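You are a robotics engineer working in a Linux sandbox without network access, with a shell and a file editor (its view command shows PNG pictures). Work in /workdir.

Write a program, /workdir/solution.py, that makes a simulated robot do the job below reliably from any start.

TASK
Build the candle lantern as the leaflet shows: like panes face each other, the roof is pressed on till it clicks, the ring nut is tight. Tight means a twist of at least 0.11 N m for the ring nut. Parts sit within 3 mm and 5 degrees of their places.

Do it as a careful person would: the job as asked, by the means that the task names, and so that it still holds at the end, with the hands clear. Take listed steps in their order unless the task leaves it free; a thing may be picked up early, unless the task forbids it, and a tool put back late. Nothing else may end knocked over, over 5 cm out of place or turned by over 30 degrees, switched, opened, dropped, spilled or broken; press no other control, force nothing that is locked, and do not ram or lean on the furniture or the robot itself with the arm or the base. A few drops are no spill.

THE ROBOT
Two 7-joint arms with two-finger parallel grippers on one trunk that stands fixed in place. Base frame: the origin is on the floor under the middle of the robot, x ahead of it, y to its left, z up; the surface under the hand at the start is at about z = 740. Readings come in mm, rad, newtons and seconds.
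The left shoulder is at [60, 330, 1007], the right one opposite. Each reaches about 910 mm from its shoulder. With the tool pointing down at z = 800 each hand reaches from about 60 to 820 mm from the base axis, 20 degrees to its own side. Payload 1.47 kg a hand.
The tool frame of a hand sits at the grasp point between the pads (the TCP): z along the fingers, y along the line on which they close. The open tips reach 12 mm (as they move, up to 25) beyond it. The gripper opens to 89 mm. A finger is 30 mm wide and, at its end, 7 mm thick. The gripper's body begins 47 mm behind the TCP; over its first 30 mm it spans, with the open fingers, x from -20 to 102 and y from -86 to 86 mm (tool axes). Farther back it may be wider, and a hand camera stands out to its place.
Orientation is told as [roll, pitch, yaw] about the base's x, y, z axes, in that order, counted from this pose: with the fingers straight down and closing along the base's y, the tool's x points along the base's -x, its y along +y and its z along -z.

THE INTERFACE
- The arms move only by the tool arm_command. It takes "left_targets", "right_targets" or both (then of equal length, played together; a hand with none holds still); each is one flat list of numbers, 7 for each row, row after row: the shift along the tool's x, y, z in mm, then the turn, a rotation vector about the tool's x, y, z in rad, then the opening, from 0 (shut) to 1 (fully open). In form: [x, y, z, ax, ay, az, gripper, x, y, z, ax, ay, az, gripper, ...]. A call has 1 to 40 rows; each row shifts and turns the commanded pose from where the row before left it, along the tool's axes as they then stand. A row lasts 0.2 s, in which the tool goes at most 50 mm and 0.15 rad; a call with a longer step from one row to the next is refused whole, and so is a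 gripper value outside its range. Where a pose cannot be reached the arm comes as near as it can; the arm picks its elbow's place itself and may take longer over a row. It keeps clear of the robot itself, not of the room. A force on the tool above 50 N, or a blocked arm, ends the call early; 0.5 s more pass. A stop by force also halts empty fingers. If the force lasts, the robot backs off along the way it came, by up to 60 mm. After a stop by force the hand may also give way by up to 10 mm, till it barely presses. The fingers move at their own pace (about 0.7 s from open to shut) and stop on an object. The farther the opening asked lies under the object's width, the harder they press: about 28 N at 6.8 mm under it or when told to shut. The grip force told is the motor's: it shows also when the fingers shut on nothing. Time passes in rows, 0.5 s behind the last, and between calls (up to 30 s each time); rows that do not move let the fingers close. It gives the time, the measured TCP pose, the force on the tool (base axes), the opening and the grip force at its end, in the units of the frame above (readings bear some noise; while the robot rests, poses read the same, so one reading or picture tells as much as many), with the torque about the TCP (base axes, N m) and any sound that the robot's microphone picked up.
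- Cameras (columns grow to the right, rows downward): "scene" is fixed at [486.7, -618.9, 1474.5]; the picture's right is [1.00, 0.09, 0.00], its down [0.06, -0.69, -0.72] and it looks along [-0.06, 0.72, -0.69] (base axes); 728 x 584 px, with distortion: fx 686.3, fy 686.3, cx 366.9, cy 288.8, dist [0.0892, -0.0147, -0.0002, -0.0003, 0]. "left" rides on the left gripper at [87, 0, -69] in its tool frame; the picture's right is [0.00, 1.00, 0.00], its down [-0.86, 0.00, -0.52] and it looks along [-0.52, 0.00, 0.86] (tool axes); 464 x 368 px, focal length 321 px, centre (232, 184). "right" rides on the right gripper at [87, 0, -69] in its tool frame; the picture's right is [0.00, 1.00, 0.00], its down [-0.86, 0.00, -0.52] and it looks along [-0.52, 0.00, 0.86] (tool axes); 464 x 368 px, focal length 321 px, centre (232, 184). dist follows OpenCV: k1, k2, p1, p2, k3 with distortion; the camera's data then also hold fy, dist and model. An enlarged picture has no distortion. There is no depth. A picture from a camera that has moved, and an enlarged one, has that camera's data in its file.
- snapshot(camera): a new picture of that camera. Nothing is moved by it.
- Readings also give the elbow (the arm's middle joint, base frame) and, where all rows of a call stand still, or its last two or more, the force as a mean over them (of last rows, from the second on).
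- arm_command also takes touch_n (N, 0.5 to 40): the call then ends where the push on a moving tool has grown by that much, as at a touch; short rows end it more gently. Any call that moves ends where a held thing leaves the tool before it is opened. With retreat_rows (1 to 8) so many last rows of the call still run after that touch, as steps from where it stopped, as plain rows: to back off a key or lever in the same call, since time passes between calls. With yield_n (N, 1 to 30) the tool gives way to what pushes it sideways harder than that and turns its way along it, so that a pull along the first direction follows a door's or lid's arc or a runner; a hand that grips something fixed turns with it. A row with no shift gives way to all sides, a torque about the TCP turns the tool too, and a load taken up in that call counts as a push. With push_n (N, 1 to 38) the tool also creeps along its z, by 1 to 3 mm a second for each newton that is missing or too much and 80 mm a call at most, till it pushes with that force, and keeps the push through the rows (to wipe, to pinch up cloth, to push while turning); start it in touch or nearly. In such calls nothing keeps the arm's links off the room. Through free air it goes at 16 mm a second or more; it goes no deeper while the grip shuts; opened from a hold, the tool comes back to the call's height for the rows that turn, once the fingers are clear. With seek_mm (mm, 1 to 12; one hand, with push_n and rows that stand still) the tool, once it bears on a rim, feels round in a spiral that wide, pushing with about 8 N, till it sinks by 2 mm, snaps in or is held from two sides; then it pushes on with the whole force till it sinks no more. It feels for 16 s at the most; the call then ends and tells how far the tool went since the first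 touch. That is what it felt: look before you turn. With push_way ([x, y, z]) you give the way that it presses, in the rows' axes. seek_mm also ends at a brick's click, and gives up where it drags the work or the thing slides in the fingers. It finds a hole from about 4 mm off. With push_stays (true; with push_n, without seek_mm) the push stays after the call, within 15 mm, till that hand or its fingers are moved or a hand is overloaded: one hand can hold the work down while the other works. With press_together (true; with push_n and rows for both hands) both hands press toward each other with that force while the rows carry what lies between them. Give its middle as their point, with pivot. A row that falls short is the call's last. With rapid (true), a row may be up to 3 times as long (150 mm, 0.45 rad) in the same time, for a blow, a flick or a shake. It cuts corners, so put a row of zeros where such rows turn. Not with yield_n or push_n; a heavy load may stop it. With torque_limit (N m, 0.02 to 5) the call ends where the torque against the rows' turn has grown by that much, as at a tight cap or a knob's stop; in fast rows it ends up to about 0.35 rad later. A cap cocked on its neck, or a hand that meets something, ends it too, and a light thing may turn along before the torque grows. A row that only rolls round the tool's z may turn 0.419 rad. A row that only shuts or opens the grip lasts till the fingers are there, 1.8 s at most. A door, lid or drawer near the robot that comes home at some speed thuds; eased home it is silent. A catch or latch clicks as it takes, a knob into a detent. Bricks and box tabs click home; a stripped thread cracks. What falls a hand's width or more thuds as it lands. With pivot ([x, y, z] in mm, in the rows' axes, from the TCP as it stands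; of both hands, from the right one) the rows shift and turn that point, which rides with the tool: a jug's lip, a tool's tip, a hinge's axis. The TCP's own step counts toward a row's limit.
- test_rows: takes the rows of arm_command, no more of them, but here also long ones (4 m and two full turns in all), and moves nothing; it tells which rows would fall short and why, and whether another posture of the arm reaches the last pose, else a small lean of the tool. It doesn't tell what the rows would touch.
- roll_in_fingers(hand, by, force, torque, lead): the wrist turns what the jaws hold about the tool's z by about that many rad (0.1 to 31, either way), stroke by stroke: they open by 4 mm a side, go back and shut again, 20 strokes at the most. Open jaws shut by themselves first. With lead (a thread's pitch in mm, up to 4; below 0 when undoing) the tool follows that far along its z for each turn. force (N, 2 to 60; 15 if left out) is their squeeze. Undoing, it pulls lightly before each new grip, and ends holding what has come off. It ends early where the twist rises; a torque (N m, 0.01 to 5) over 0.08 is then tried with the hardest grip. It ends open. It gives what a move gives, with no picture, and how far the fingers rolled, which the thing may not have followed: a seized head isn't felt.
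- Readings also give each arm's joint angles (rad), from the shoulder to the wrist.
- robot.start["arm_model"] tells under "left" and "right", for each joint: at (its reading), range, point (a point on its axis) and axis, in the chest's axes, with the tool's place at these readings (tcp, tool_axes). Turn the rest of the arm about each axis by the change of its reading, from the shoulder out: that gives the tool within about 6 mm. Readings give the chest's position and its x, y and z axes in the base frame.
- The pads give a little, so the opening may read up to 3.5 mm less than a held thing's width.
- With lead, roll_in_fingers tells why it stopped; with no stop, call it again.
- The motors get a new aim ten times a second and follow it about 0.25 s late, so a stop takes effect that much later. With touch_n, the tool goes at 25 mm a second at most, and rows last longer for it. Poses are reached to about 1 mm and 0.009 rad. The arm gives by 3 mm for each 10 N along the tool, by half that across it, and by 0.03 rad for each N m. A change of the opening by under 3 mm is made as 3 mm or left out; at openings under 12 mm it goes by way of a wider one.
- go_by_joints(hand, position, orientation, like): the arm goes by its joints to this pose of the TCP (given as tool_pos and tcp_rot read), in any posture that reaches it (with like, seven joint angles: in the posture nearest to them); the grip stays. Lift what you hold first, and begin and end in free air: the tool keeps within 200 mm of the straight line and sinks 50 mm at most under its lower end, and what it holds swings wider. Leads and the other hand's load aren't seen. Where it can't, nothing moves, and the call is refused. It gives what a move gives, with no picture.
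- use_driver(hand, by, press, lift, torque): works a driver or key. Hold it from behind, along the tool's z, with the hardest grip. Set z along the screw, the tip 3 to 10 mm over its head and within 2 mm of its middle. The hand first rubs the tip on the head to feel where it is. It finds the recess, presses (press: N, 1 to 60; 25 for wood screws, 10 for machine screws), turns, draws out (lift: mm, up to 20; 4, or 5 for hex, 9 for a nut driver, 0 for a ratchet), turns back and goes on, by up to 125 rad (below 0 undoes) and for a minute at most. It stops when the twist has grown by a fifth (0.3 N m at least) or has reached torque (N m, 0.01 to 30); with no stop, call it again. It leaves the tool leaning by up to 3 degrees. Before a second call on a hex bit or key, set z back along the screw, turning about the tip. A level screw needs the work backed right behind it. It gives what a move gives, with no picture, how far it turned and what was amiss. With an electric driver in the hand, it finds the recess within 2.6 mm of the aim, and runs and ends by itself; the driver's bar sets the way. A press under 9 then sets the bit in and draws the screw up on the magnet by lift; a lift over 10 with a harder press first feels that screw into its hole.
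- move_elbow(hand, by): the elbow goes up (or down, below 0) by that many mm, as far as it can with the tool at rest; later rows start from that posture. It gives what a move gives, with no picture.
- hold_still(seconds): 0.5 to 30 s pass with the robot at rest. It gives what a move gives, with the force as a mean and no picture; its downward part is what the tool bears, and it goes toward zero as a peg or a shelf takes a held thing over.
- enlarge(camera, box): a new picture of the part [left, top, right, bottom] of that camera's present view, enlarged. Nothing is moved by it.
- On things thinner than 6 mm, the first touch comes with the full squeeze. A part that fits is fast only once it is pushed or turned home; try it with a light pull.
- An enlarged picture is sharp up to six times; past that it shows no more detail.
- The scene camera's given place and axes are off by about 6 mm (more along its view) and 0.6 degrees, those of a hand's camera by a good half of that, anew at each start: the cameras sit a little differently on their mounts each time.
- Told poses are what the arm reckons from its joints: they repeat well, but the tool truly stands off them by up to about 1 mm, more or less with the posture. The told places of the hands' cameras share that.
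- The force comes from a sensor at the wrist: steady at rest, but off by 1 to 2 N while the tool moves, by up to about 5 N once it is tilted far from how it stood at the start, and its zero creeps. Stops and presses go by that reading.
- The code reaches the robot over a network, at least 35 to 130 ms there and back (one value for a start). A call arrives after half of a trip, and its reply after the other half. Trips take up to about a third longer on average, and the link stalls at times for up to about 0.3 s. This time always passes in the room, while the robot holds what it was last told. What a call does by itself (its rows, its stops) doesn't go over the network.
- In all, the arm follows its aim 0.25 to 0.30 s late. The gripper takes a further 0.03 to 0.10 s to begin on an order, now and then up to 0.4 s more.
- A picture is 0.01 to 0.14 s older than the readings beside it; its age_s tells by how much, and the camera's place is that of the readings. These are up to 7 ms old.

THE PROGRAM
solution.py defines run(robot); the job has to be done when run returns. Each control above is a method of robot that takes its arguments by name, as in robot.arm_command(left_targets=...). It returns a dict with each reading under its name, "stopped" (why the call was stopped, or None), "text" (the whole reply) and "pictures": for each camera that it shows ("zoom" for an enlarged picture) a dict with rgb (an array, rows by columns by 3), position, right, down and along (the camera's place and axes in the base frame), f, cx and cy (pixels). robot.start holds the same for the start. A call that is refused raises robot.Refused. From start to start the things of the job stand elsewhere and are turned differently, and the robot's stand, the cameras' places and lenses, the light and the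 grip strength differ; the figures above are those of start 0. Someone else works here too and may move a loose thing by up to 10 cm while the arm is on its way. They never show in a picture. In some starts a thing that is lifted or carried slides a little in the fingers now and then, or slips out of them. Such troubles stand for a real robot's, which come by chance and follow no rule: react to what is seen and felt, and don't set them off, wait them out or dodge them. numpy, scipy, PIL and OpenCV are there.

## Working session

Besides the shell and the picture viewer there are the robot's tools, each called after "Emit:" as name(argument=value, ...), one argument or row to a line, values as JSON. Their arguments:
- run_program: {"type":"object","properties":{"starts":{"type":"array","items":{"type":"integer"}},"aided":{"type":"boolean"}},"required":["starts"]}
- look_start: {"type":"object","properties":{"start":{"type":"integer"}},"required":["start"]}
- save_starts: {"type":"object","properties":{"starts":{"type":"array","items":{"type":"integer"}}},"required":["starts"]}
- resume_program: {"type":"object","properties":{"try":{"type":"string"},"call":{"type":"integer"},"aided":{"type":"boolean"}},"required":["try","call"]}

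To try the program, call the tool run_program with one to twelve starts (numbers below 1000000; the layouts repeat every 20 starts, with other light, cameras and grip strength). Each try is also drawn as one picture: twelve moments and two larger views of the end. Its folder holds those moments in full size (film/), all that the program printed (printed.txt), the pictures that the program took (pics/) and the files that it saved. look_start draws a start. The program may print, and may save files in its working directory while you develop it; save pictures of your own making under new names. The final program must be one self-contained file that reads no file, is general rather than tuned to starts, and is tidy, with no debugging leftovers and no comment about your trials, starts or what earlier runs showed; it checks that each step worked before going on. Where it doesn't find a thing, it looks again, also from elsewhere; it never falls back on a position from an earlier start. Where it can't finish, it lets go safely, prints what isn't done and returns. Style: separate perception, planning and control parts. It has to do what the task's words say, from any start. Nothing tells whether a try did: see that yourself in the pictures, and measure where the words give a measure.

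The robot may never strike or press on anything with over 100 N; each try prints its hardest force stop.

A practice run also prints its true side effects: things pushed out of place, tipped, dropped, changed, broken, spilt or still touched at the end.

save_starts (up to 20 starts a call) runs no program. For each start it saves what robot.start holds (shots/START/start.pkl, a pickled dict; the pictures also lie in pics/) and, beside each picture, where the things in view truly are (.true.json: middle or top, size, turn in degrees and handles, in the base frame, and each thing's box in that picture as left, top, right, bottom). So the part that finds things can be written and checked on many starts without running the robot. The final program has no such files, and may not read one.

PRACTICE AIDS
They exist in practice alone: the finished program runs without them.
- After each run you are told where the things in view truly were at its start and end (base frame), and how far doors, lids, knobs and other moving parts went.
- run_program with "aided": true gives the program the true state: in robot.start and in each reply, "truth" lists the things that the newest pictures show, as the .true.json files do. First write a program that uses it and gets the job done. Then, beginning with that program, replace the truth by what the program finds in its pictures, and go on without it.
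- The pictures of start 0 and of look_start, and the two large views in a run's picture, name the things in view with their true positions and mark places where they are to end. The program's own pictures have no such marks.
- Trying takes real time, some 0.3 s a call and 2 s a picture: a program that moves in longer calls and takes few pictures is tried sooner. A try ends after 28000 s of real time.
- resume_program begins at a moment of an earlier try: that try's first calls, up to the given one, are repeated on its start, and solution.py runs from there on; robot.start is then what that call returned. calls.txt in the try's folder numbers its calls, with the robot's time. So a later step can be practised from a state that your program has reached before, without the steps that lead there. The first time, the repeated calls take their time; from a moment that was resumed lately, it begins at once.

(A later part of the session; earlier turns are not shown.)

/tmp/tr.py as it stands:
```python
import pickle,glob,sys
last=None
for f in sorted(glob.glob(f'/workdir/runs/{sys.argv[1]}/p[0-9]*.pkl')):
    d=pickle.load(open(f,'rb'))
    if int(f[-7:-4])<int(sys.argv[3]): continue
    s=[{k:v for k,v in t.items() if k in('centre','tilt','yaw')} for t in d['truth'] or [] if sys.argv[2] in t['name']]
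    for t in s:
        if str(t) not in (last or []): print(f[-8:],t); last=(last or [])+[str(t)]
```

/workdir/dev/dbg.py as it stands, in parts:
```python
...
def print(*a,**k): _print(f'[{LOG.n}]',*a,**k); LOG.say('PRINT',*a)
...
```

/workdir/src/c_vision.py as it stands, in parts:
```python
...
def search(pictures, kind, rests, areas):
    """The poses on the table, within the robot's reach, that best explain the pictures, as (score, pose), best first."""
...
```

```bash
cd /workdir && cat src/a_head.py src/g_job.py
```

```text
"""Builds the candle lantern of the leaflet: cup, candle, panes, roof, cowl and ring nut.

Units are mm, rad and N. A pose is a 4 x 4 matrix in the base frame unless it says otherwise.
"""
import itertools
from collections import namedtuple
from functools import cache, cached_property

import cv2
import numpy as np
from scipy.spatial import ConvexHull
from scipy.spatial.transform import Rotation

# ======================================================================================
# Geometry
# ======================================================================================

X, Y, Z = np.eye(3)
HANDS = ("left", "right")
TOOL_DOWN = np.diag([-1.0, 1.0, -1.0])


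def turn(vector):
    return Rotation.from_rotvec(np.asarray(vector, float)).as_matrix()


def turn_vector(matrix):
    return Rotation.from_matrix(matrix[:3, :3]).as_rotvec()


def pose(position=(0, 0, 0), axes=np.eye(3)):
    result = np.eye(4)
    result[:3, :3], result[:3, 3] = axes, position
    return result


def upright(x, y, z, yaw=0.0):
    return pose((x, y, z), turn(yaw * Z))


def inverse(at):
    return pose(-at[:3, :3].T @ at[:3, 3], at[:3, :3].T)


def carry(at, points):
    return np.asarray(points, float) @ at[:3, :3].T + at[:3, 3]


def shifted(at, by):
    return pose(at[:3, 3] + by, at[:3, :3])


def turned(at, point, yaw):
    """A pose turned about the vertical through a point."""
    return upright(point[0], point[1], 0, yaw) @ pose((-point[0], -point[1], 0)) @ at


def yaw_of(at):
    return np.arctan2(at[1, 0], at[0, 0])


def tilt_of(at):
    return np.arccos(np.clip(at[2, 2], -1, 1))


def wrap(angle, period=2 * np.pi):
    return (angle + period / 2) % period - period / 2


def apart(a, b):
    """Distance and angle between two poses."""
    return np.linalg.norm(a[:3, 3] - b[:3, 3]), np.linalg.norm(turn_vector(a[:3, :3].T @ b[:3, :3]))


def tool_pose(position, heading, lean=(0, 0, 0)):
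    """A hand leant from straight down and turned about the vertical; at heading 0 its camera is on the robot's side."""
    return pose(position, turn(heading * Z) @ turn(lean) @ TOOL_DOWN)


def heading_and_lean(tool):
    _, _, z, w = Rotation.from_matrix(tool[:3, :3] @ TOOL_DOWN).as_quat()
    heading = wrap(2 * np.arctan2(z, w))
    return heading, turn_vector(turn(-heading * Z) @ tool[:3, :3] @ TOOL_DOWN)


# ======================================================================================
# Control: getting about, looking round and handling parts
# ======================================================================================

class Hands:
    """Both arms, and what they do with any part."""
    # x, y to the arm's own side, z, heading, lean and opening for wide pictures, in rounds
    VIEWS = [[(370, 330, 1120, 0.22, 0.26, 14.0), (370, 130, 1120, 0.0, 0.26, FULL_OPENING)],
             [(330, 430, 1100, 0.6, 0.1, FULL_OPENING), (480, 230, 1100, 0.0, 0.2, FULL_OPENING),
              (290, 120, 1080, -0.3, 0.3, FULL_OPENING)]]

    def __init__(self, link, bench):
        self.bench = bench
        self.arms = [Arm(link, hand) for hand in HANDS]

    @staticmethod
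    def rest_pose(arm):
        return tool_pose((340, arm.side * 460, 1020), arm.side * 0.7, (0, 0.25, 0))

    def get_ready(self, arm):
        """Brings an arm to its rest and calibrates its camera on its own fingers."""
        outside = arm.aim[1, 3] - np.clip(arm.aim[1, 3], -480, 480)
        if outside:
            arm.play([shifted(arm.aim, -way * Y) for way in np.linspace(0, outside, 2 + int(abs(outside) / 40))])
        arm.swing(self.rest_pose(arm))
        shots = [(arm.eye.shoot(box), arm.width) for box in ((0, 215, 193, 368), (271, 215, 464, 368))]
        arm.grip(36.0)
        arm.grip(36.0)
        arm.eye.mount = calibrate(shots + [(arm.eye.shoot((116, 184, 348, 368)), arm.width)]).pose

    def travel(self, arm, goal, opening=None):
        opening = arm.opening if opening is None else opening
        up, across, down = route(arm, goal, max(opening, arm.opening), self.bench.bodies())
        if apart(arm.aim, up)[0] > 1:
            arm.move(up, step=30.0)
        distance, angle = apart(up, across)
        if distance < 80 and angle < 0.3:
            return arm.move(across, down, step=30.0, opening=opening)
        arm.swing(across)
        if apart(across, down)[0] > 1 or opening != arm.opening:
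            arm.move(down, step=30.0, opening=opening)

    def park(self, arm):
        if apart(arm.aim, self.rest_pose(arm))[0] > 20:
            self.travel(arm, self.rest_pose(arm))

    def make_way_for(self, arm):
        for other in self.arms:
            if other is not arm:
                self.park(other)

    def eye_above(self, thing):
        arm = min(self.arms, key=lambda arm: arm.stretch(thing.pose))
        self.make_way_for(arm)
        self.travel(arm, view_from_above(arm, thing), FULL_OPENING)
        return arm.eye

    def survey(self):
        """Looks the table over with both hands' cameras; while something is missing, also the lantern's top and farther."""
        pictures, due = [], KINDS[self.bench.wanted()[0]]
        for views in self.VIEWS:
            if pictures and due.solid in (ROOF, COWL, NUT):
                pictures.append(self.eye_above(Thing(due, self.bench.frame.pose @ self.bench.open_seats(due)[0])).look())
            for arm in self.arms:
                self.make_way_for(arm)
                for x, y, z, heading, lean, opening in views:
                    self.travel(arm, tool_pose((x, arm.side * y, z), arm.side * heading, (0, lean, 0)), opening)
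                    pictures.append(arm.eye.look())
            if read_bench(pictures, self.bench):
                break
        for thing in self.bench.loose_ones(due.name):
            if len(due.rests) > 1 and not thing.within:
                self.examine(thing)

    def examine(self, thing):
        """Looks closely at how a part rests, as it may have been dropped."""
        fit = measure_dropped(self.eye_above(thing), thing, self.bench.bodies(thing))
        if fit.quality > GOOD_FIT:
            thing.pose = fit.pose

    @staticmethod
    def close_on(arm, thing, grasp):
        hold = Hold(arm, thing.kind, grasp, inverse(arm.measured()) @ thing.pose)
        arm.grip(max(grasp.width - grasp.give - 5, 0.0))
        if not hold.firm:
            raise Setback(f"the fingers closed to {arm.width:.1f} mm, not on the {thing.kind.name}")
        arm.hold = hold
        return hold

    @staticmethod
    def let_go(arm):
        arm.relax()
        arm.hold = None
        arm.grip(arm.width + 15)

    def take(self, arm, thing, grasp):
        """Measures a loose part from close by and closes on it."""
        aside = 30 if grasp.width == GRASPS[PANE].width else 0
        self.travel(arm, thing.pose @ grasp.on_part @ LOOKING @ pose(aside * Y), FULL_OPENING if aside else max(grasp.opening, 55))
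        fit = measure_thing(arm.eye.look_at(*thing.body, 14), thing, self.bench.bodies(thing))
        if fit.quality < GOOD_FIT:
            raise Setback(f"the {thing.kind.name} is not seen where it was")
        thing.pose = fit.pose
        tool, to_the_ground = thing.pose @ grasp.on_part, grasp.tips == [0.0]
        arm.move(tool @ LOOKING, opening=grasp.opening)
        if arm.feel(tool, 5.0, 5.0) and apart(arm.measured(), tool)[0] > (6.0 if to_the_ground else 2.5):
            raise Setback(f"the fingers met something on their way to the {thing.kind.name}")
        if to_the_ground:
            arm.feel(tool @ pose(12 * Z), 3.0, 1.0)
            arm.move(arm.measured() @ pose((finger_advance(grasp.opening) - finger_advance(grasp.width) + 1.0) * Z))
        hold = self.close_on(arm, thing, grasp)
        hold.origin = hold.pose
        self.bench.loose.remove(thing)
        return hold

    def put_down(self, hold, at):
        arm, tool = hold.arm, hold.tool_for(at)
        self.travel(arm, shifted(tool, 45 * Z))
        if not arm.feel(shifted(tool, 6 * Z), 5.0, 4.0):
            arm.feel(shifted(tool, -12 * Z), 4.0, 1.0)
        self.let_go(arm)
        self.bench.loose.append(Thing(hold.kind, at))

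    def hand_over(self, hold, taker):
        """Passes a part that was picked up lying to the other hand, which then has it upright."""
        giver, grasp = hold.arm, GRASPS[hold.kind.solid]
        self.travel(giver, meeting_pose(giver))
        hold.measure()
        tool = taking_over(taker, hold)
        self.travel(taker, tool @ pose((0, 0, -70)), grasp.opening)
        if taker.feel(tool, 4.0, 5.0):
            raise Setback(f"the {taker.hand} hand met something on its way to take over the {hold.kind.name}")
        taken = self.close_on(taker, Thing(hold.kind, hold.pose), grasp)
        giver.hold = None
        giver.grip(hold.grasp.opening)
        giver.move(giver.aim @ pose((0, 0, -60)))
        self.park(giver)
        return taken

    def clear(self):
        """Puts back what is still held and parks both hands, from wherever a step left them."""
        for arm in self.arms:
            arm.grip(arm.opening)
            if arm.hold and not arm.hold.firm:
                arm.hold = None
        for arm in sorted(self.arms, key=lambda arm: arm.hold is not None):
            if apart(arm.aim, self.rest_pose(arm))[0] > 20:
                arm.relax() if arm.hold else self.let_go(arm)
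                arm.play(arm.trace([arm.aim @ pose((0, 0, -50))], 15.0, 0.1))
            if arm.hold:
                self.put_down(arm.hold, resting_place(self.arms, self.bench, arm.hold))
            self.park(arm)


# ======================================================================================
# Control: the job
# ======================================================================================

class Builder:
    TRIES = 4
    SETBACKS = 6
    PITCH = 1.0
    TWIST = 0.22

    def __init__(self, robot):
        self.link, self.bench = Link(robot), Bench()
        self.hands = Hands(self.link, self.bench)

    # ---- fetching a part

    def workable(self, plan):
        """Asks the robot whether its arms can follow a plan."""
        kind, pick = plan.thing.kind, plan.thing.pose @ plan.grasp.on_part
        place = self.bench.frame.pose @ plan.seat @ inverse(pose_in_hand(kind))
        self.hands.make_way_for(plan.picker)
        if not plan.picker.can_reach(pick @ lifting(plan.thing)):
            return False
        self.hands.make_way_for(plan.builder)
        return all(plan.builder.can_reach(place @ step) for step in coming_in(kind))

    def choose(self, name):
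        """The best plan for a part of that name that the arms can follow, or None."""
        things = self.bench.loose_ones(name)
        if not things or not self.bench.frame:
            raise Setback(f"the {'frame' if things else name} is not found")
        things = [thing for thing in things if thing.within != "slot"] or things
        plans = sorted((entry for thing in things for entry in plans_for(self.hands.arms, self.bench, thing)),
                       key=lambda entry: -entry[0])
        return next((plan for _, plan in plans[:12] if self.workable(plan)), None)

    def bring_into_the_open(self, thing):
        """Moves a part to a free spot, if that can be done. What is in the rack or on the lantern stays there."""
        relay = not thing.within and plan_relay(self.hands.arms, self.bench, thing)
        if relay:
            arm, grasp, at = relay
            self.hands.make_way_for(arm)
            hold = self.hands.take(arm, thing, grasp)
            self.hands.put_down(hold, at @ grasp.on_part @ hold.in_hand)
            self.hands.survey()

    def fetch(self, name):
        """Gets a part of that name upright into a hand that reaches the frame. Returns the hold and its seat."""
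        plan = self.choose(name)
        if plan is None or plan.room < 5:
            self.bring_into_the_open(plan.thing if plan else self.bench.loose_ones(name)[0])
            plan = self.choose(name)
        if plan is None:
            raise Setback(f"no hand can bring the {name} to the frame")
        hold = self.hands.take(plan.picker, plan.thing, plan.grasp)
        return (hold if plan.builder is plan.picker else self.hands.hand_over(hold, plan.builder)), plan.seat

    # ---- setting it in

    def tool_at(self, hold, seat, height):
        """The tool pose that has the part over its seat with its foot that high in the frame."""
        return hold.tool_for(self.bench.frame.pose @ shifted(seat, (height - seat[2, 3]) * Z))

    def excess(self, hold):
        """How far a held part stands above its home."""
        return (hold.pose - self.bench.frame.pose)[2, 3] - SEATS[hold.kind.solid].home

    def sight(self, hold, reach):
        """Measures the part in the fingers and the lantern below it. Returns how far the lantern was off."""
        hold.measure()
        if hold.kind.solid in (COWL, NUT):
            fit = measure_stud(hold.arm.eye, self.bench)
        else:
            fit = measure_lantern(hold.arm.eye, self.bench, [(hold.kind.solid, hold.pose)], reach)
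        if fit.quality < GOOD_FIT:
            raise Setback("the lantern is not seen where it was")
        distance, angle = apart(fit.pose, self.bench.frame.pose)
        self.bench.frame.pose = fit.pose
        return distance + 50 * angle

    def line_up(self, hold, seat):
        arm, solid = hold.arm, hold.kind.solid
        mouth, hover = SEATS[solid].mouth, hover_height(hold.kind)
        self.hands.travel(arm, self.tool_at(hold, seat, hover) @ stand_off(hold.kind))
        if self.sight(hold, 6.0) > 3 or hover > mouth + 40:
            arm.move(self.tool_at(hold, seat, mouth + 18) @ stand_off(hold.kind), step=20.0)
            self.sight(hold, 2.0)
        arm.pinpoint(self.tool_at(hold, seat, mouth + 13), hold.in_hand[:3, 3], 0.7 if solid in (PANE, ROOF) else 0.45)

    def lower(self, hold, seat):
        """Sinks a lined-up part, slowly at the mouth and near home, till it bears on something."""
        home, mouth = SEATS[hold.kind.solid]
        for height, force, step in ((mouth - 6, 4.0, 1.0), (home + 8, 8.0, 4.0), (home - 12, 5.0, 1.0)):
            goal = self.tool_at(hold, seat, height)
            if goal[2, 3] < hold.arm.aim[2, 3] and hold.arm.feel(goal, force, step):
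                return True
        return False

    def settle(self, hold, missed_before):
        """Tells whether a loose-fitting part is home; one that missed before is helped the last bit of its way."""
        arm, solid = hold.arm, hold.kind.solid
        if missed_before and solid is not COWL and 2.0 < self.excess(hold) < 85:
            arm.press(14.0)
            arm.relax()
        if missed_before and solid is not PANE and self.excess(hold) > 2.6:
            arm.seek(6.0)
        return -8.0 < self.excess(hold) < (14.0 if solid is PANE else 2.6)

    def click_home(self, hold, missed_before):
        """Presses the roof on till it is heard to snap, or at least holds against a pull."""
        def clicked():
            return any(word in sound for sound in self.link.sounds for word in ("snap", "click"))

        if self.excess(hold) > 6:
            return False
        hold.arm.press(43.0, until=clicked)
        hold.arm.press(15.0)
        hold.arm.relax()
        return clicked() or (self.excess(hold) < 1.5 and hold.arm.held_down())

    def catch_thread(self, hold, axis):
        """Gives the nut its first turn under a light push. Tells whether it has caught."""
        arm = hold.arm
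        arm.hold = None
        arm.press(3.0)
        arm.spin(FIRST_TURN, axis, 0.14, self.PITCH)
        if not arm.held_down():
            arm.hold = hold
            return False
        arm.relax(1.0)
        return True

    def run_down(self, arm, angle, axis, near_end):
        """Turns the nut on, bearing down so that the lantern stays put; slowly near the end. Tells whether it got stiff."""
        push, swing = (11.0, 0.05) if near_end else (6.0, 0.12)
        arm.press(push)
        stiff = arm.spin(angle, axis, swing, self.PITCH, torque_limit=0.06)
        arm.relax(1.5)
        return stiff

    def tighten(self, arm, axis):
        """Turns on in small steps while bearing down firmly. Returns the twist reached."""
        arm.press(18.0)
        twists = [0.0]
        while len(twists) < 30 and min(twists[-2:]) < self.TWIST:
            arm.spin(0.03, axis, 0.015)
            twists.append(arm.load()[5])
        arm.relax()
        return min(twists[-2:])

    def screw_down(self, hold, axis, quick_strokes):
        """Runs the nut down the stud by half turns and tightens it.

        The stud's axis lies midway between where a half turn began and where the hand came to rest after it.
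        """
        arm = hold.arm
        arm.hold, stroke_end = None, screwing_heading(arm, self.bench) - FIRST_TURN / 2
        for stroke in range(26):
            if arm.heading < stroke_end + 0.3:
                axis = (axis + arm.aim[:2, 3]) / 2
                arm.grip(46.0)
                arm.spin(-np.pi, (axis + arm.aim[:2, 3]) / 2, 0.14)
                arm.grip(0.0)
                if not hold.firm:
                    raise Setback("the fingers did not close on the nut's ring")
            if self.run_down(arm, arm.heading - stroke_end, axis, stroke >= quick_strokes):
                twist = self.tighten(arm, axis)
                if twist > 0.7 * self.TWIST:
                    hold.measure()
                    if self.excess(hold) > 4 and stroke < 7:
                        raise Setback("the nut has jammed before it is down on the cowl")
                    print(f"The ring nut is tightened to {twist:.2f} N m.")
                    return True
        raise Setback("the nut does not get tight")

    def screw_on(self, hold, missed_before):
        if missed_before:
            hold.arm.seek(6.0)
        axis = hold.pose[:2, 3]
        return self.catch_thread(hold, axis) and self.screw_down(hold, axis, quick_strokes=9)

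    def set_in(self, hold, seat):
        """Brings a held part home; where it is blocked, lifts it, looks again and tries anew."""
        if hold.kind.solid is NUT and abs(self.excess(hold)) < 10 and hold.arm.held_down():
            return self.screw_down(hold, hold.pose[:2, 3], quick_strokes=0)
        finish = {ROOF: self.click_home, NUT: self.screw_on}.get(hold.kind.solid, self.settle)
        for attempt in range(self.TRIES):
            self.line_up(hold, seat)
            self.link.sounds.clear()
            if self.lower(hold, seat) and finish(hold, attempt > 0):
                return True
            hold.arm.relax()
        return False

    def build_in(self, name):
        hold, seat = self.fetch(name)
        if not self.set_in(hold, seat):
            raise Setback(f"the {name} does not go home")
        self.bench.built.append((hold.kind, seat))
        self.hands.let_go(hold.arm)

    # ---- the whole job

    def build(self):
        for arm in self.hands.arms:
            self.hands.get_ready(arm)
        setbacks, surveyed = [], False
        while self.bench.wanted():
            try:
                if not surveyed:
                    self.hands.clear()
                    self.hands.survey()
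                    surveyed = True
                self.build_in(self.bench.wanted()[0])
            except Setback as setback:
                setbacks.append(len(self.bench.built))
                if setbacks.count(setbacks[-1]) == self.SETBACKS:
                    raise
                print(f"Looking again, as {setback}.")
                surveyed = False

    def withdraw(self):
        """Leaves the hands empty and clear of the work."""
        for _ in range(self.TRIES):
            try:
                return self.hands.clear()
            except Setback as setback:
                print(f"Clearing the hands again, as {setback}.")


def run(robot):
    builder = Builder(robot)
    try:
        builder.build()
    except Setback as setback:
        print(f"Stopped, as {setback}.")
    builder.withdraw()
    wanted = builder.bench.wanted()
    print(f"Not done: {', '.join(wanted)}." if wanted else "The lantern is built.")
```

```bash
cd /workdir && cat src/d_bench.py src/f_arm.py
```

```text
# ======================================================================================
# Perception: the hands' cameras, and what is known to stand where
# ======================================================================================

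FAIR_SCORE = 0.3
GOOD_FIT = 0.55


class Eye:
    """The camera on one hand."""

    def __init__(self, link, arm):
        self.link, self.arm = link, arm
        self.lens = link.robot.start["pictures"][arm.hand]
        self.mount, self.tint = CAMERA_MOUNT, None

    def shoot(self, box=None):
        if box is None:
            return self.link.call("snapshot", camera=self.arm.hand)["pictures"][self.arm.hand]
        return self.link.call("enlarge", camera=self.arm.hand, box=[int(edge) for edge in box])["pictures"]["zoom"]

    def look(self, box=None):
        shot = self.shoot(box)
        left, _, right = np.linalg.svd(np.column_stack([shot["right"], shot["down"], shot["along"]]))
        tool = pose(self.arm.read("tool_pos"), left @ right @ CAMERA_MOUNT[:3, :3].T)
        if self.tint is None:
            self.tint = commonest_tint(shot["rgb"].astype(np.float32))
        return Picture(shot, tool, self.mount, self.arm.width, self.tint)

    def look_at(self, solid, at, margin):
        """An enlarged picture of a shape with `margin` mm round it."""
        seen = carry(inverse(self.arm.measured() @ self.mount), carry(at, solid.points))
        scales = self.lens["f"] / np.maximum(seen[:, 2:], 20.0)
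        pixels = seen[:, :2] * scales + (self.lens["cx"], self.lens["cy"])
        low = np.clip((pixels - margin * scales).min(0), 0, PICTURE_SIZE)
        high = np.clip((pixels + margin * scales).max(0), 0, PICTURE_SIZE)
        size = PICTURE_SIZE * np.clip(((high - low) / PICTURE_SIZE).max(), 1 / 6, 1)
        corner = np.clip((low + high - size) / 2, 0, PICTURE_SIZE - size)
        return self.look(None if size[0] > 420 else [*corner, *(corner + size)])


class Thing:
    """Something seen on the bench. `within` is "slot" for a pane in the rack, "lantern" for a part that fell into that."""

    def __init__(self, kind, at, within=None):
        self.kind, self.pose, self.within = kind, at, within

    @property
    def body(self):
        return self.kind.solid, self.pose

    @property
    def middle(self):
        return carry(self.pose, self.kind.solid.middle)

    @property
    def lowest(self):
        return carry(self.pose, self.kind.solid.points)[:, 2].min()

    @property
    def lying(self):
        return tilt_of(self.pose) > 0.8


class Bench:
    """The frame with the parts built into it, the loose parts, the rack and the leaflet."""

    def __init__(self):
        self.frame = self.rack = self.leaflet = None
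        self.loose = []
        self.built = []
        self.table = np.zeros((0, 2))

    def wanted(self):
        """Names of the parts still to be built in."""
        return ORDER[len(self.built):]

    def open_seats(self, kind):
        """The poses in the frame in which a part may end. Like panes face each other, unlike ones are neighbours."""
        seats = [upright(0, 0, SEATS[kind.solid].home, yaw) for yaw in QUARTERS]
        if kind.solid is not PANE:
            return seats
        panes = [(other is kind, seat[:2, 3]) for other, seat in self.built if other.solid is PANE]

        def free(groove):
            gaps = [(alike, np.linalg.norm(groove[:2, 3] - place)) for alike, place in panes]
            return all(gap > 80 if alike else 40 < gap < 80 for alike, gap in gaps)

        return [groove for seat in seats for flip in (0, np.pi) if free(groove := seat @ upright(0, PANE_OFFSET, 0, flip))]

    def lantern(self):
        """The frame and its parts as (solid, pose) pairs."""
        if self.frame is None:
            return []
        parts = [(BASE, np.eye(4))] + [(POST, upright(0, 0, 0, yaw)) for yaw in QUARTERS]
        parts += [(kind.solid, seat) for kind, seat in self.built]
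        parts += [(STUD, seat) for solid, seat in parts if solid is ROOF]
        return [(solid, self.frame.pose @ seat) for solid, seat in parts]

    def shell(self):
        """The lantern's dark outer shape as it now is."""
        roof = [carry(seat, piece) for kind, seat in self.built if kind.solid is ROOF for piece in ROOF.pieces]
        return Solid(FRAME.pieces + roof + [loft(square(47, 12), square(47, 104))]) if roof else FRAME

    def surroundings(self, *without):
        """All but the lantern, as (solid, pose) pairs."""
        things = [thing for thing in self.loose + [self.rack] if thing and thing not in without]
        return [thing.body for thing in things] + ([self.leaflet] if self.leaflet else [])

    def bodies(self, *without):
        return self.lantern() + self.surroundings(*without)

    def loose_ones(self, name):
        return [thing for thing in self.loose if thing.kind.name == name]


def in_front_of(picture, body, bodies):
    """Those of the bodies that rise well over the given one's foot and stand no farther from the camera."""
    def distance(solid, at):
        return np.linalg.norm((carry(at, solid.middle) - picture.camera[:3, 3])[:2])

    def height(solid, at, share):
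        heights = carry(at, solid.points)[:, 2]
        return heights.min() + share * np.ptp(heights)

    return [other for other in bodies if distance(*other) < distance(*body) + 5 and height(*other, 1) > height(*body, 0.25)]


def find_things(pictures, kinds, known, fallen):
    """The best places for the kinds such that no two share a place, nor one of the `known` bodies'.

    `fallen` has a (score, thing) pair for a part that may have been dropped, into the lantern or onto any of its sides.
    """
    areas = [search_area(picture) for picture in pictures]

    def overlap(a, b):
        return any(solid.distance(carry(inverse(at) @ other_at, [other.middle]))[0] < 3
                   for (solid, at), (other, other_at) in ((a, b), (b, a)))

    choices = []
    for kind in kinds:
        dropped = [(score, thing) for score, thing in fallen if thing.kind is kind]
        candidates = [(score, thing) for score, thing in dropped if score > FAIR_SCORE]
        for score, at in search(pictures, kind, kind.rests if dropped else kind.rests[:1], areas):
            taken = known + [thing.body for _, thing in candidates]
            if score > FAIR_SCORE and len(candidates) < 3 and not any(overlap((kind.solid, at), body) for body in taken):
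                candidates.append((score, Thing(kind, at)))
        choices.append(candidates + [(0.0, None)])
    things = [thing for candidates in choices for _, thing in candidates if thing]
    clashes = {pair for pair in itertools.combinations(things, 2) if overlap(pair[0].body, pair[1].body)}
    best = max((choice for choice in itertools.product(*choices)
                if clashes.isdisjoint(itertools.combinations([thing for _, thing in choice], 2))),
               key=lambda choice: sum(score for score, _ in choice))
    return {thing.kind.name: thing for _, thing in best if thing}


def fallen_in(pictures, bench, kind):
    """(score, thing) for the place near its seat where a part most likely is, if it has slipped over the lantern."""
    seats = [bench.frame.pose @ seat for seat in bench.open_seats(kind)]
    if kind.solid is PANE:
        found = [(top_edge_support(pictures, kind.colour, at), at) for at in seats]
    else:
        views = [(picture, picture.likeness(kind.colour)) for picture in pictures]
        starts = [seats[0] @ upright(0, 0, 3, yaw) for yaw in np.arange(0, kind.symmetry or 0.1, np.pi / 8)]
        slid = [slide_into_place(*view, kind.solid, at, 15)[1] for view in views for at in starts]
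        found = [(support(views, kind.solid, at), at) for at in starts + slid]
    score, at = max(found, key=lambda entry: entry[0])
    return score, Thing(kind, at, "lantern")


def pane_votes(pictures, kind, bodies):
    """(picture, votes) pairs: for a pane where no known body explains its colour, against one where nothing hides it."""
    views, coloured = [], [(solid, at) for solid, at in bodies if solid not in (BASE, POST)]
    for picture in pictures:
        votes = picture.likeness(kind.colour) * search_area(picture) * (1 - cover(picture, coloured))
        votes -= 0.35 * (1 - cover(picture, bodies))
        views.append((picture, np.pad(votes[1:-1, 1:-1], 1).astype(np.float32)))
    return views


def fit_stray_pane(pictures, kind, guesses, bodies):
    """Fits a pane's outline from rough poses, in which its sides may be mixed up. In the result its top points up."""
    def swung(at, by):
        return at @ pose(PANE.middle, turn(by)) @ pose(-PANE.middle)

    def credit(fit):
        return fit.quality - 0.1 * abs(fit.pose[2, 0]) - max(TABLE - Thing(kind, fit.pose).lowest, 0) / 30

    sightings = [(picture, PANE, cover(picture, in_front_of(picture, (PANE, guesses[0]), bodies))) for picture in pictures]
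    fits = [fit_outlines(sightings, swung(at, angle * Y), kind.colour, (5, 5, 5, 0.15, 0.15, 0.15), 8.0,
                         about=pose(carry(at, PANE.middle)), tolerance=1.0) for at in guesses for angle in QUARTERS[:2]]
    flips = [swung(max(fits, key=credit).pose, np.pi * axis) for axis in (0 * X, X, Y, Z)]
    at = max(flips, key=lambda at: at[2, 1] + at[2, 2])
    slope = np.cross(Y, at[2, :3])
    return swung(at, slope) if at[2, 1] > np.cos(0.07) else at


def sort_out_panes(pictures, bench, kind, fallen):
    """Adds the pane of that kind that has been dropped, if any. One that lies over the rack makes empty slots look full."""
    slotted, count = bench.loose_ones(kind.name), bench.wanted().count(kind.name)
    in_groove = [thing for score, thing in fallen if score > FAIR_SCORE]
    if in_groove and len(slotted) < count:
        bench.loose += in_groove
        return

    def scores(things, views):
        return [pane_scores(views, thing.middle[None], thing.pose[None, :3, :3])[0] for thing in things]

    options, plain = [(0.0, [], [])], pane_votes(pictures, kind, bench.bodies(bench.rack, *slotted))
    for kept in itertools.combinations(slotted, min(count - 1, len(slotted))):
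        doubtful, sure = [thing for thing in slotted if thing not in kept], sum(scores(kept, plain))
        views = pane_votes(pictures, kind, bench.bodies(bench.rack, *doubtful))
        options += [(sure + 1.5 * score, [], []) for score in scores(doubtful, views)]
        hunts = sorted((hunt_pane(views, seed) for seed in range(4)), key=lambda hunt: -hunt[0])
        score, corners = hunts[0][0], carry(hunts[0][1], PANE.points)
        out_of_plane = [np.abs(carry(inverse(thing.pose), corners)[:, 1]).max() for thing in doubtful]
        if score > 0.01 * len(pictures) and min(out_of_plane, default=np.inf) > 14:
            options.append((sure + score, [at for _, at in hunts], doubtful))
    _, guesses, empty = max(options, key=lambda option: option[0])
    bench.loose = [thing for thing in bench.loose if thing not in empty]
    if guesses:
        bench.loose.append(Thing(kind, fit_stray_pane(pictures, kind, guesses, bench.bodies(bench.rack))))


def rack_moved(pictures, before, now):
    """A pane that lies at the rack's end looks like more rack, so a new place has to be clearly better."""
    views = [(picture, picture.likeness("rack")) for picture in pictures]
    return support(views, RACK, now.pose) > support(views, RACK, before.pose) + 0.05


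def lantern_in_place(pictures, bench, kind):
    """Whether wide pictures show the lantern where it was last measured, with or without that part on it."""
    part = kind.solid, bench.frame.pose @ bench.open_seats(kind)[0]
    sightings = [(picture, bench.shell(), cover(picture, [part])) for picture in pictures]
    fit = fit_outlines(sightings, bench.frame.pose, "dark", (3, 3, 1, 0, 0, 0.05), 4.0, tolerance=1.5)
    return fit.quality > 0.5 and apart(fit.pose, bench.frame.pose)[0] < 6


def read_bench(pictures, bench):
    """Finds everything anew in wide pictures of the table. Tells whether no thing is missing and no pane astray."""
    wanted = bench.wanted()
    due, outside = KINDS[wanted[0]], KINDS["frame"]._replace(solid=bench.shell())
    kinds = [KINDS[name] for name in ["rack"] + wanted if KINDS[name].solid is not PANE]
    standing = bench.frame is not None and lantern_in_place(pictures, bench, due)
    known, fallen = ([(outside.solid, bench.frame.pose)], [fallen_in(pictures, bench, due)]) if standing else ([], [])
    found = find_things(pictures, kinds if standing else kinds + [outside], known, fallen)
    frame, rack = found.pop("frame", None), found.pop("rack", None)
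    if frame:
        change = 0.0 if bench.frame is None else yaw_of(bench.frame.pose) - yaw_of(frame.pose)
        bench.frame = Thing(KINDS["frame"], frame.pose @ upright(0, 0, 0, change - wrap(change, np.pi / 2)))
    if not (rack and bench.rack) or rack_moved(pictures, bench.rack, rack):
        bench.rack = rack
    bench.leaflet = bench.leaflet or find_leaflet(pictures)
    panes = panes_in_rack(pictures, bench.rack.pose) if rack else []
    bench.loose = list(found.values()) + [Thing(KINDS[f"{colour} pane"], at, "slot") for colour, at in panes]
    if due.solid is PANE:
        sort_out_panes(pictures, bench, due, fallen)
    things = [thing for thing in bench.loose + [bench.frame, bench.rack] if thing]
    bench.table = np.vstack([bench.table] + [carry(thing.pose, thing.kind.solid.points)[:, :2] for thing in things])
    names = [thing.kind.name for thing in bench.loose if thing.kind.solid is not PANE or thing.within == "slot"]
    return bool((standing or frame) and rack) and sorted(names) == sorted(wanted)


def measure_thing(picture, thing, others):
    """Fits a part in a close picture of the place where it is expected."""
    solid, colour = thing.kind.solid, thing.kind.colour
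    if solid is PANE and thing.within == "lantern":
        return Fit(thing.pose, top_edge_support([picture], colour, thing.pose), 1)
    score, slid = slide_into_place(picture, picture.likeness(colour), solid, thing.pose, 9)
    if score < 0.25 and solid is not PANE:
        return Fit(thing.pose, 0.0, 0)
    in_rack = thing.within == "slot"

    def fit(at, spread):
        in_slot = [(Solid([block(-44, 44, -4, 4, -2, 20)]), at)] if in_rack else []
        sighting = picture, solid, cover(picture, in_front_of(picture, thing.body, others) + in_slot)
        return fit_outlines([sighting], at, colour, spread, 3.0, about=upright(*carry(at, solid.middle), yaw_of(at)))

    spread = (5, 5, 3 if thing.within == "lantern" else 0.7, 0, 0, 0.15 if thing.kind.symmetry or thing.lying else 0)
    fits = [fit(slid, spread), fit(thing.pose, spread)]
    if in_rack and max(fit.quality for fit in fits) < 0.85:
        fits += [fit(thing.pose @ stand, (3, 3, 1, 0.02, 0.02, 0.02)) for stand in ASKEW]
    return max(fits, key=lambda fit: fit.quality)


def measure_dropped(eye, thing, others):
    """Fits a part that may rest on any side, seen from above. The ends of a lying candle differ only by the wick."""
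< truncated lines 288-306 >
...seen edge-on, as a stripe. A longer one has slid down, a shorter one sits farther from the camera."""
    heights = np.arange(-45, 30, 0.5)
    lines = [np.column_stack([np.full(len(heights), -40.5), np.full(len(heights), y), heights]) for y in (0, -5, 5)]
    picture = eye.look_at(Solid(lines), eye.arm.measured() @ in_hand, 4)
    contrast = picture.contrast(kind.colour)
    middle, left, right = (picture.sample(contrast, carry(picture.tool @ in_hand, line)) for line in lines)
    stripe = ramp(middle - np.maximum(np.minimum(left, right), 0), 0.1, 0.3)
    end = max(range(16, len(heights) - 24), key=lambda end: np.sum(stripe[end:] - 0.5))
    score, longer = stripe[end:end + 24].mean() - stripe[:end].mean(), 3.0 - heights[end]
    return Fit(shifted(in_hand, longer * (Z if longer > 2.5 else 0.3 * X if longer < -3.5 else 0)), score, len(heights))


def measure_in_hand(eye, kind, in_hand):
    """Fits a held part, which may have slid or turned between the pads. The pose is in the tool frame."""
    if kind.solid is PANE and tilt_of(in_hand) > 2.5:
        return measure_pane_in_hand(eye, kind, in_hand)
    picture = eye.look_at(kind.solid, eye.arm.measured() @ in_hand, 14)
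    spread = (1, 0.1, 3, 0, 0.02, 0.05 if kind.solid is ROOF else 0)

    def fit(down, tilt):
        start = picture.tool @ pose(down * Z, turn(tilt * Y)) @ in_hand
        return fit_outlines([(picture, kind.solid, picture.hidden)], start, kind.colour, spread, 3.0, about=picture.tool)

    best = fit(0, 0)
    if best.quality < 0.75:
        best = max([best] + [fit(down, tilt) for down in range(0, 21, 5) for tilt in (-0.07, 0, 0.07)],
                   key=lambda fit: fit.quality)
    return best._replace(pose=inverse(picture.tool) @ best.pose)


def measure_lantern(eye, bench, held, reach):
    """Fits the outline of the frame, and of the roof once that is on, past the `held` bodies."""
    frame, solid = bench.frame.pose, bench.shell()
    picture = eye.look_at(solid, frame, 10 + reach)
    parts = [(kind.solid, frame @ seat) for kind, seat in bench.built if kind.solid not in (PANE, ROOF)]
    hidden = cover(picture, held + parts + in_front_of(picture, bench.frame.body, bench.surroundings()))
    return fit_outlines([(picture, solid, hidden)], frame, "dark", (reach, reach, 0.7, 0, 0, reach / 50), reach)


def measure_stud(eye, bench):
    """Places the lantern by the roof's stud, seen from nearly straight above, where its height hardly matters."""
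    kind, seat = bench.built[-1]
    frame = bench.frame.pose
    stud = Solid([lathe((3, 156 if kind.solid is ROOF else 168), (3, 175.2), (2.3, 176), sides=20)])
    picture = eye.look_at(stud, frame, 12 if kind.solid is ROOF else 30)
    if kind.solid is ROOF:
        _, frame = slide_into_place(picture, picture.likeness("brass"), stud, frame, 9)
        return fit_outlines([(picture, stud, picture.hidden)], frame, "brass", (3, 3, 0, 0, 0, 0), 1.5)
    _, cowl = slide_into_place(picture, picture.likeness(kind.colour), COWL, frame @ seat, 9)
    rough = fit_outlines([(picture, COWL, picture.hidden)], cowl, kind.colour, (3, 3, 1.5, 0, 0, 0), 3.0)
    under_cowl = rough.pose @ inverse(seat)
    fine = fit_outlines([(picture, stud, picture.hidden)], under_cowl, "brass", (0.8, 0.8, 0, 0, 0, 0), 1.2)
    found = fine.pose if fine.quality > GOOD_FIT else under_cowl
    return rough._replace(pose=shifted(frame, (found - frame)[:3, 3] * (1, 1, 0)))


# ======================================================================================
# Control: the arms
# ======================================================================================

class Setback(Exception):
    """A step did not work out; the message says what was seen or felt."""


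class Link:
    """The line to the robot; keeps the newest readings and the sounds heard."""

    def __init__(self, robot):
        self.robot = robot
        self.reading = robot.start
        self.sounds = []

    def call(self, control, **arguments):
        try:
            reply = getattr(self.robot, control)(**arguments)
        except self.robot.Refused as refusal:
            raise Setback(f"the robot refused {control}: {refusal}") from refusal
        if "left_tool_pos" in reply:
            self.reading = reply
        self.sounds += [reply["heard"]] if reply.get("heard") else []
        return reply


class Hold:
    """A part in a hand: its pose in the tool frame, and the pose in which this hand found it on the table."""

    def __init__(self, arm, kind, grasp, in_hand):
        self.arm, self.kind, self.grasp = arm, kind, grasp
        self.in_hand = between_pads(kind, in_hand)
        self.origin = None

    @property
    def pose(self):
        return self.arm.measured() @ self.in_hand

    @property
    def firm(self):
        """Whether the fingers stand as wide as the part is."""
        return -self.grasp.give < self.arm.width - self.grasp.width < 2

    def tool_for(self, at):
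        return at @ inverse(self.in_hand)

    def measure(self):
        fit = measure_in_hand(self.arm.eye, self.kind, self.in_hand)
        if fit.quality > 0.4:
            self.in_hand = fit.pose


class Arm:
    """Moves one hand through poses. The robot's rows are relative, so the commanded pose is kept here."""
    REACH = 728.0
    WRIST = np.array([0.0, 0.0, -300.0])
    STIFFNESS = np.array([4.0, 4.0, 2.2])

    def __init__(self, link, hand):
        self.link, self.hand = link, hand
        self.side = 1 if hand == "left" else -1
        self.shoulder = np.add(link.reading["chest position"], link.reading["arm_model"][hand]["point"][0])
        self.aim = self.measured()
        self.heading = heading_and_lean(self.aim)[0]
        self.opening = FULL_OPENING
        self.hold = None
        self.eye = Eye(link, self)
        self.tare()

    # ---- readings

    def read(self, name):
        return self.link.reading[f"{self.hand}_{name}"]

    def measured(self):
        return pose(self.read("tool_pos"), Rotation.from_euler("xyz", self.read("tcp_rot")).as_matrix() @ TOOL_DOWN)

    @property
    def width(self):
        return self.read("grip_width")

    def tare(self):
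        self.unloaded = np.r_[self.read("contact_force"), self.read("ft_torque")]

    def load(self):
        """Force and torque on the tool beyond those in free air."""
        return np.r_[self.read("contact_force"), self.read("ft_torque")] - self.unloaded

    # ---- what the arm can do

    def bearing(self, tool):
        """The direction from the shoulder to the wrist, seen from above."""
        offset = carry(tool, self.WRIST) - self.shoulder
        return np.arctan2(offset[1], offset[0])

    def stretch(self, tool):
        """Distance from the shoulder to the wrist."""
        return np.linalg.norm(carry(tool, self.WRIST) - self.shoulder)

    def wrist_turn(self, tool):
        """How far the wrist is wound up from its stop at this pose, roughly."""
        return 2.7 + wrap(self.side * (heading_and_lean(tool)[0] - self.bearing(tool)) - 2.7)

    def arc(self, goal):
        """About where a move by the joints leads: the wrist goes round the shoulder, and the hand swings on it."""
        def polar(tool, heading):
            x, y, z = carry(tool, self.WRIST) - self.shoulder
            return np.hypot(x, y), np.arctan2(y, x), z, heading, *heading_and_lean(tool)[1]

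        ends = polar(self.aim, self.heading), polar(goal, self.bearing(goal) + self.side * self.wrist_turn(goal))
        return [tool_pose(self.shoulder + turn(bearing * Z) @ (radius, 0, z), heading, lean) @ pose(-self.WRIST)
                for radius, bearing, z, heading, *lean in np.linspace(*ends, 24)]

    def trace(self, goals, step, swing):
        """Poses along straight moves through the goals, turning the way round that spares the wrist its stop."""
        poses, heading = [self.aim], self.heading
        for goal in goals:
            start, lean = poses[-1][:3, 3], heading_and_lean(poses[-1])[1]
            way, leaning = goal[:3, 3] - start, heading_and_lean(goal)[1] - lean
            turning = self.bearing(goal) + self.side * self.wrist_turn(goal) - heading
            if abs(wrap(turning)) < 0.3 and np.linalg.norm(way[:2]) < 100:
                turning = wrap(turning)
            count = int(np.ceil(max(np.linalg.norm(way) / step, (abs(turning) + np.linalg.norm(leaning)) / swing, 1e-3)))
            poses += [tool_pose(start + share * way, heading + share * turning, lean + share * leaning)
                      for share in np.arange(1, count + 1) / count]
            heading += turning
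        return poses[1:]

    def rows(self, poses):
        """Rows through the poses, rounded as the robot rounds them, and the poses that these lead to."""
        targets, reached = [], [self.aim]
        for goal in poses:
            change = inverse(reached[-1]) @ goal
            shift, swing = change[:3, 3].round(1), turn_vector(change).round(4)
            targets += [*shift.tolist(), *swing.tolist(), min(1.0, self.opening / FULL_OPENING)]
            reached.append(reached[-1] @ pose(shift, turn(swing)))
        return {f"{self.hand}_targets": targets}, reached[1:]

    def can_reach(self, goal):
        targets, _ = self.rows(self.trace([goal], 250.0, 0.8))
        text = self.link.call("test_rows", **targets)["text"]
        return "fall short" not in text or "another posture of the arm reaches" in text

    # ---- moving

    def retarget(self, aim):
        self.aim = aim
        self.heading += wrap(heading_and_lean(aim)[0] - self.heading)

    def play(self, poses, **options):
        """Goes through poses, one a row. Returns why that ended early, or None."""
        for first in range(0, len(poses), 40):
            targets, rows = self.rows(poses[first:first + 40])
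            reply = self.link.call("arm_command", **targets, **options)
            reason = reply["stopped"] or ("the arm fell short" if "short by" in reply["text"] else None)
            if reason:
                here = self.measured()
                rows = rows[:1 + int(np.argmin([sum(np.multiply(apart(row, here), (1, 50))) for row in rows]))] + [here]
            for row in rows:
                self.retarget(row)
            if reason:
                return self.heed(reason)
        return None

    @staticmethod
    def heed(reason):
        if "left the tool" in reason:
            raise Setback("the part slipped out of the fingers")
        return reason

    def arrive(self, reason):
        """Ends a move through free air, for which any reason to stop is a setback."""
        if reason:
            raise Setback(f"the {self.hand} hand was stopped on its way ({self.heed(reason)})")
        self.tare()
        distance, angle = apart(self.aim, self.measured())
        if distance > 1.5 or angle > 0.015:
            self.retarget(self.measured())

    def move(self, *goals, step=45.0, swing=0.14, opening=None):
        """Moves through free air."""
        if opening is not None:
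            self.opening = opening
        self.arrive(self.play(self.trace(goals, step, swing) + [goals[-1]]))

    def pinpoint(self, goal, point, tolerance):
        """Brings a point of the tool over its place in the goal.

        The arm steps by whole millimetres from where it stands, so it comes in anew till it happens to end close.
        """
        self.move(goal, step=20.0)
        for attempt in range(5):
            error = carry(self.measured(), point) - carry(goal, point)
            if np.linalg.norm(error[:2]) < tolerance + 0.06 * attempt:
                break
            self.retarget(shifted(self.aim, 0.5 * error))
            self.move(shifted(goal, turn(2.4 * attempt * Z) @ (4.5, 0, 3.5)), goal)

    def feel(self, goal, force, step):
        """Moves toward a pose till the push has grown by `force`. Tells whether something was met."""
        start, way = self.aim, goal[:3, 3] - self.aim[:3, 3]
        reason = self.play(self.trace([goal], step, 0.05), touch_n=force)
        if reason and "row's line" in reason:
            self.retarget(shifted(start, way * (way @ (self.aim - start)[:3, 3]) / (way @ way + 1e-9)))
        return reason is not None

    def press(self, force, until=lambda: False):
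        """Bears down, a little more at a time, till the push is `force` or `until` holds."""
        for _ in range(25):
            missing = force - self.load()[2]
            if missing < 0.5 or until():
                break
            deeper = shifted(self.aim, -np.clip(missing / self.STIFFNESS[2], 1.0, 3.0) * Z)
            self.play(self.trace([deeper], 1.5, 0.05) + [deeper])

    def relax(self, force=2.5):
        """Gives way till the hand bears on nothing with more than that force."""
        for _ in range(5):
            if np.linalg.norm(self.load()[:3]) < force:
                break
            easier = shifted(self.aim, self.load()[:3] / self.STIFFNESS)
            self.play(self.trace([easier], 5.0, 0.05) + [easier])
        self.retarget(self.measured())

    def held_down(self):
        """Pulls up lightly, and tells whether that is resisted."""
        start = self.measured()[2, 3]
        for _ in range(10):
            if self.load()[2] < -2.2 or self.measured()[2, 3] > start + 3.5:
                break
            self.play([shifted(self.aim, 1.5 * Z)] * 2)
        return self.load()[2] < -2.2

    def seek(self, force):
        """Feels round in a spiral for the hole or peg that the held part has missed."""
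        self.play([self.aim] * 5, push_n=force, seek_mm=5.0)
        self.retarget(self.measured())
        self.relax()

    def spin(self, angle, axis, swing, pitch=0.0, **options):
        """Turns clockwise about the vertical through `axis`, sinking by `pitch` mm a turn. Tells whether it was stopped."""
        angles = np.linspace(0, angle, 1 + int(np.ceil(abs(angle) / swing)))[1:]
        poses = [shifted(turned(self.aim, axis, -a), -pitch * a / (2 * np.pi) * Z) for a in angles]
        return self.play(poses + poses[-1:], **options) is not None

    def grip(self, opening):
        self.opening = opening
        self.play([self.aim] * 2)

    def swing(self, goal):
        """Goes to a pose by the joints, into a posture with the elbow up. Long straight moves would let it drift outward."""
        orientation = Rotation.from_matrix(goal[:3, :3] @ TOOL_DOWN).as_euler("xyz")
        like = [-self.side * self.bearing(goal), 0.0, 0.0, 2.0, 0.0, 1.2, self.wrist_turn(goal) - np.pi]
        try:
            reply = self.link.call("go_by_joints", hand=self.hand, position=goal[:3, 3].tolist(),
                                   orientation=orientation.tolist(), like=[float(angle) for angle in like])
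        except Setback:
            return self.move(goal, step=30.0)
        self.heading = self.bearing(self.measured()) + self.side * (self.read("joint angles")[6] + np.pi)
        self.retarget(self.measured() if reply["stopped"] else goal)
        self.arrive(reply["stopped"])
```

```bash
cd /workdir && ls runs | tail -30 | tr '\n' ' '; echo; python3 - <<'E'
import glob,re
import numpy as np
rows=[]
for d in sorted(glob.glob('runs/049_*')+glob.glob('runs/050_*')+glob.glob('runs/045_*')):
    import os
    fs=glob.glob(d+'/**/log.txt',recursive=True)
    if not fs: continue
    prev=None
    for l in open(fs[0]):
        m=re.search(r'HELD (\w+ pane) est d\[(.*?)\] r.*true d\[(.*?)\]',l)
        if m:
            e=np.array(m.group(2).split(),float);t=np.array(m.group(3).split(),float)
            prev=(d[5:],m.group(1),e,t)
        m=re.search(r'STEP lower (\w+ pane) (\w+) excess (\S+)',l)
        if m and prev:
            rows.append(prev+(m.group(2),float(m.group(3))));prev=None
x=np.array([r[3][0]-r[2][0] for r in rows]);z=np.array([r[3][2]-r[2][2] for r in rows])
print(len(rows),'x err',x.mean().round(2),x.std().round(2),np.percentile(x,[1,5,50,95,99]).round(1))
print('z err',z.mean().round(2),z.std().round(2),np.percentile(z,[1,5,50,95,99]).round(1))
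for r in rows:
    if abs(r[3][0]-r[2][0])>2.5 or abs(r[3][2]-r[2][2])>4 or r[4]!='True' or abs(r[5])>4: print(r)
E
```

```text
045_start1016 045_start1018 045_start1019 046_start1008 047_start1002 048_start1002 049_start1009 049_start1012 049_start1021 049_start1024 049_start1026 049_start1027 049_start1030 049_start1033 049_start1035 049_start1037 049_start1042 049_start1048 050_start1060 050_start1061 050_start1063 050_start1065 050_start1066 050_start1067 050_start1069 050_start1070 050_start1071 050_start1074 050_start1076 050_start1079 
144 x err 0.14 0.94 [-1.2 -1.   0.   1.5  4.1]
z err -0.45 1.39 [-6.8 -2.  -0.3  0.7  2.4]
('045_start1002', 'green pane', array([0., 0., 0.]), array([0.3, 0.7, 0.4]), 'True', 5.2)
('045_start1008', 'orange pane', array([0., 0., 0.]), array([-0.3, -0.9, -1.3]), 'True', 5.8)
('049_start1009', 'green pane', array([0., 0., 3.]), array([ 1. , -0.7, -1.2]), 'True', -3.0)
('049_start1012', 'green pane', array([0., 0., 0.]), array([0.1, 0.9, 1.6]), 'True', 4.1)
('050_start1061', 'green pane', array([0., 0., 0.]), array([ 0.4, -0.2,  3.9]), 'True', 4.4)
('050_start1074', 'orange pane', array([ 0.,  0., 11.]), array([ 3.2,  0.7, 13.1]), 'True', -1.7)
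('050_start1074', 'orange pane', array([0. , 0. , 7.5]), array([3.9, 0.4, 0.6]), 'False', -11.6)
('050_start1074', 'orange pane', array([0. , 0. , 7.5]), array([ 4.1, -0. ,  1.4]), 'False', -13.0)
('050_start1074', 'orange pane', array([0. , 0. , 7.5]), array([ 4.5, -0.5,  0.8]), 'False', -11.2)
('050_start1074', 'orange pane', array([0. , 0. , 7.5]), array([4. , 0.4, 0.7]), 'False', -12.3)
('050_start1074', 'orange pane', array([-3.6,  0. ,  0. ]), array([-1.6, -0.4, -0.3]), 'True', -6.5)
('050_start1074', 'green pane', array([0., 0., 0.]), array([ 1.5,  0.2, -0. ]), 'True', -5.4)
('050_start1074', 'green pane', array([0., 0., 0.]), array([ 1.5, -0.4, -0.1]), 'True', -5.9)
```

```bash
cd /workdir && sed -n 283,310p src/d_bench.py; grep -n "SEATS\b" -A8 src/b_solid.py | head -40; python3 /tmp/tr.py 050_start1074 pane 60 2>&1 | head -20
```

```text
    return max(fits, key=lambda fit: fit.quality)


def measure_dropped(eye, thing, others):
    """Fits a part that may rest on any side, seen from above. The ends of a lying candle differ only by the wick."""
    kind, picture = thing.kind, eye.look_at(*thing.body, 35)
    likeness, patch = picture.likeness(kind.colour), picture.silhouette(*thing.body)
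    starts = [Thing(kind, at) for rest in kind.rests for at in poses_on_patch(picture, likeness, patch, kind, rest)]
    fit = max((measure_thing(picture, start, others) for start in starts), key=lambda fit: fit.quality)
    thing = Thing(kind, fit.pose)
    if not thing.lying or kind.solid is not CANDLE:
        return fit
    picture = eye.look_at(*thing.body, 13)
    fit = measure_thing(picture, thing, others)

    def wick(at):
        middle, left, right = (picture.sample(picture.rgb, carry(at, [(x, 0, z) for z in range(58, 63)])) for x in (0, -3, 3))
        return np.abs(middle - left).sum() + np.abs(middle - right).sum()

    return fit._replace(pose=max(fit.pose, turned(fit.pose, carry(fit.pose, CANDLE.middle), np.pi), key=wick))


def measure_pane_in_hand(eye, kind, in_hand):
    """A held pane is seen edge-on, as a stripe. A longer one has slid down, a shorter one sits farther from the camera."""
    heights = np.arange(-45, 30, 0.5)
    lines = [np.column_stack([np.full(len(heights), -40.5), np.full(len(heights), y), heights]) for y in (0, -5, 5)]
    picture = eye.look_at(Solid(lines), eye.arm.measured() @ in_hand, 4)
    contrast = picture.contrast(kind.colour)
99:SEATS = {CUP: Seat(6.5, 11.8), CANDLE: Seat(9.0, 34.5), PANE: Seat(11.8, 108.0),
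100-         ROOF: Seat(100.0, 108.0), COWL: Seat(156.0, 176.0), NUT: Seat(168.0, 176.0)}
101-PANE_OFFSET = 46.05
102-
103-TABLE = 740.0
104-FULL_OPENING = 88.9
105-
106-
107-def finger_advance(width):
p061.pkl {'centre': [474.0, 338.0, 792.0], 'yaw': 0.0, 'tilt': 0}
p061.pkl {'centre': [474.0, 234.0, 792.0], 'yaw': 0.0, 'tilt': 0}
p061.pkl {'centre': [474.0, 286.0, 792.0], 'yaw': 0.0, 'tilt': 0}
p061.pkl {'centre': [474.0, 182.0, 792.0], 'yaw': 0.0, 'tilt': 0}
p083.pkl {'centre': [454.0, 74.0, 913.0], 'yaw': -176.0, 'tilt': 3}
p096.pkl {'centre': [455.0, 74.0, 798.0], 'yaw': -175.0, 'tilt': 0}
p102.pkl {'centre': [460.0, -19.0, 925.0], 'yaw': -176.0, 'tilt': 0}
p103.pkl {'centre': [460.0, -18.0, 925.0], 'yaw': -176.0, 'tilt': 0}
p105.pkl {'centre': [460.0, -17.0, 926.0], 'yaw': -175.0, 'tilt': 0}
p113.pkl {'centre': [454.0, 74.0, 798.0], 'yaw': -176.0, 'tilt': 0}
p113.pkl {'centre': [460.0, -17.0, 932.0], 'yaw': -175.0, 'tilt': 0}
p121.pkl {'centre': [451.0, 75.0, 798.0], 'yaw': -176.0, 'tilt': 0}
p121.pkl {'centre': [456.0, -16.0, 934.0], 'yaw': -175.0, 'tilt': 0}
p124.pkl {'centre': [453.0, -16.0, 926.0], 'yaw': -176.0, 'tilt': 0}
p132.pkl {'centre': [449.0, 76.0, 798.0], 'yaw': -177.0, 'tilt': 0}
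p132.pkl {'centre': [454.0, -16.0, 932.0], 'yaw': -176.0, 'tilt': 0}
p135.pkl {'centre': [450.0, -15.0, 925.0], 'yaw': -177.0, 'tilt': 0}
p154.pkl {'centre': [447.0, 77.0, 798.0], 'yaw': -177.0, 'tilt': 0}
p154.pkl {'centre': [474.0, 284.0, 793.0], 'yaw': 0.0, 'tilt': 4}
p176.pkl {'centre': [456.0, -15.0, 926.0], 'yaw': -177.0, 'tilt': 0}
```

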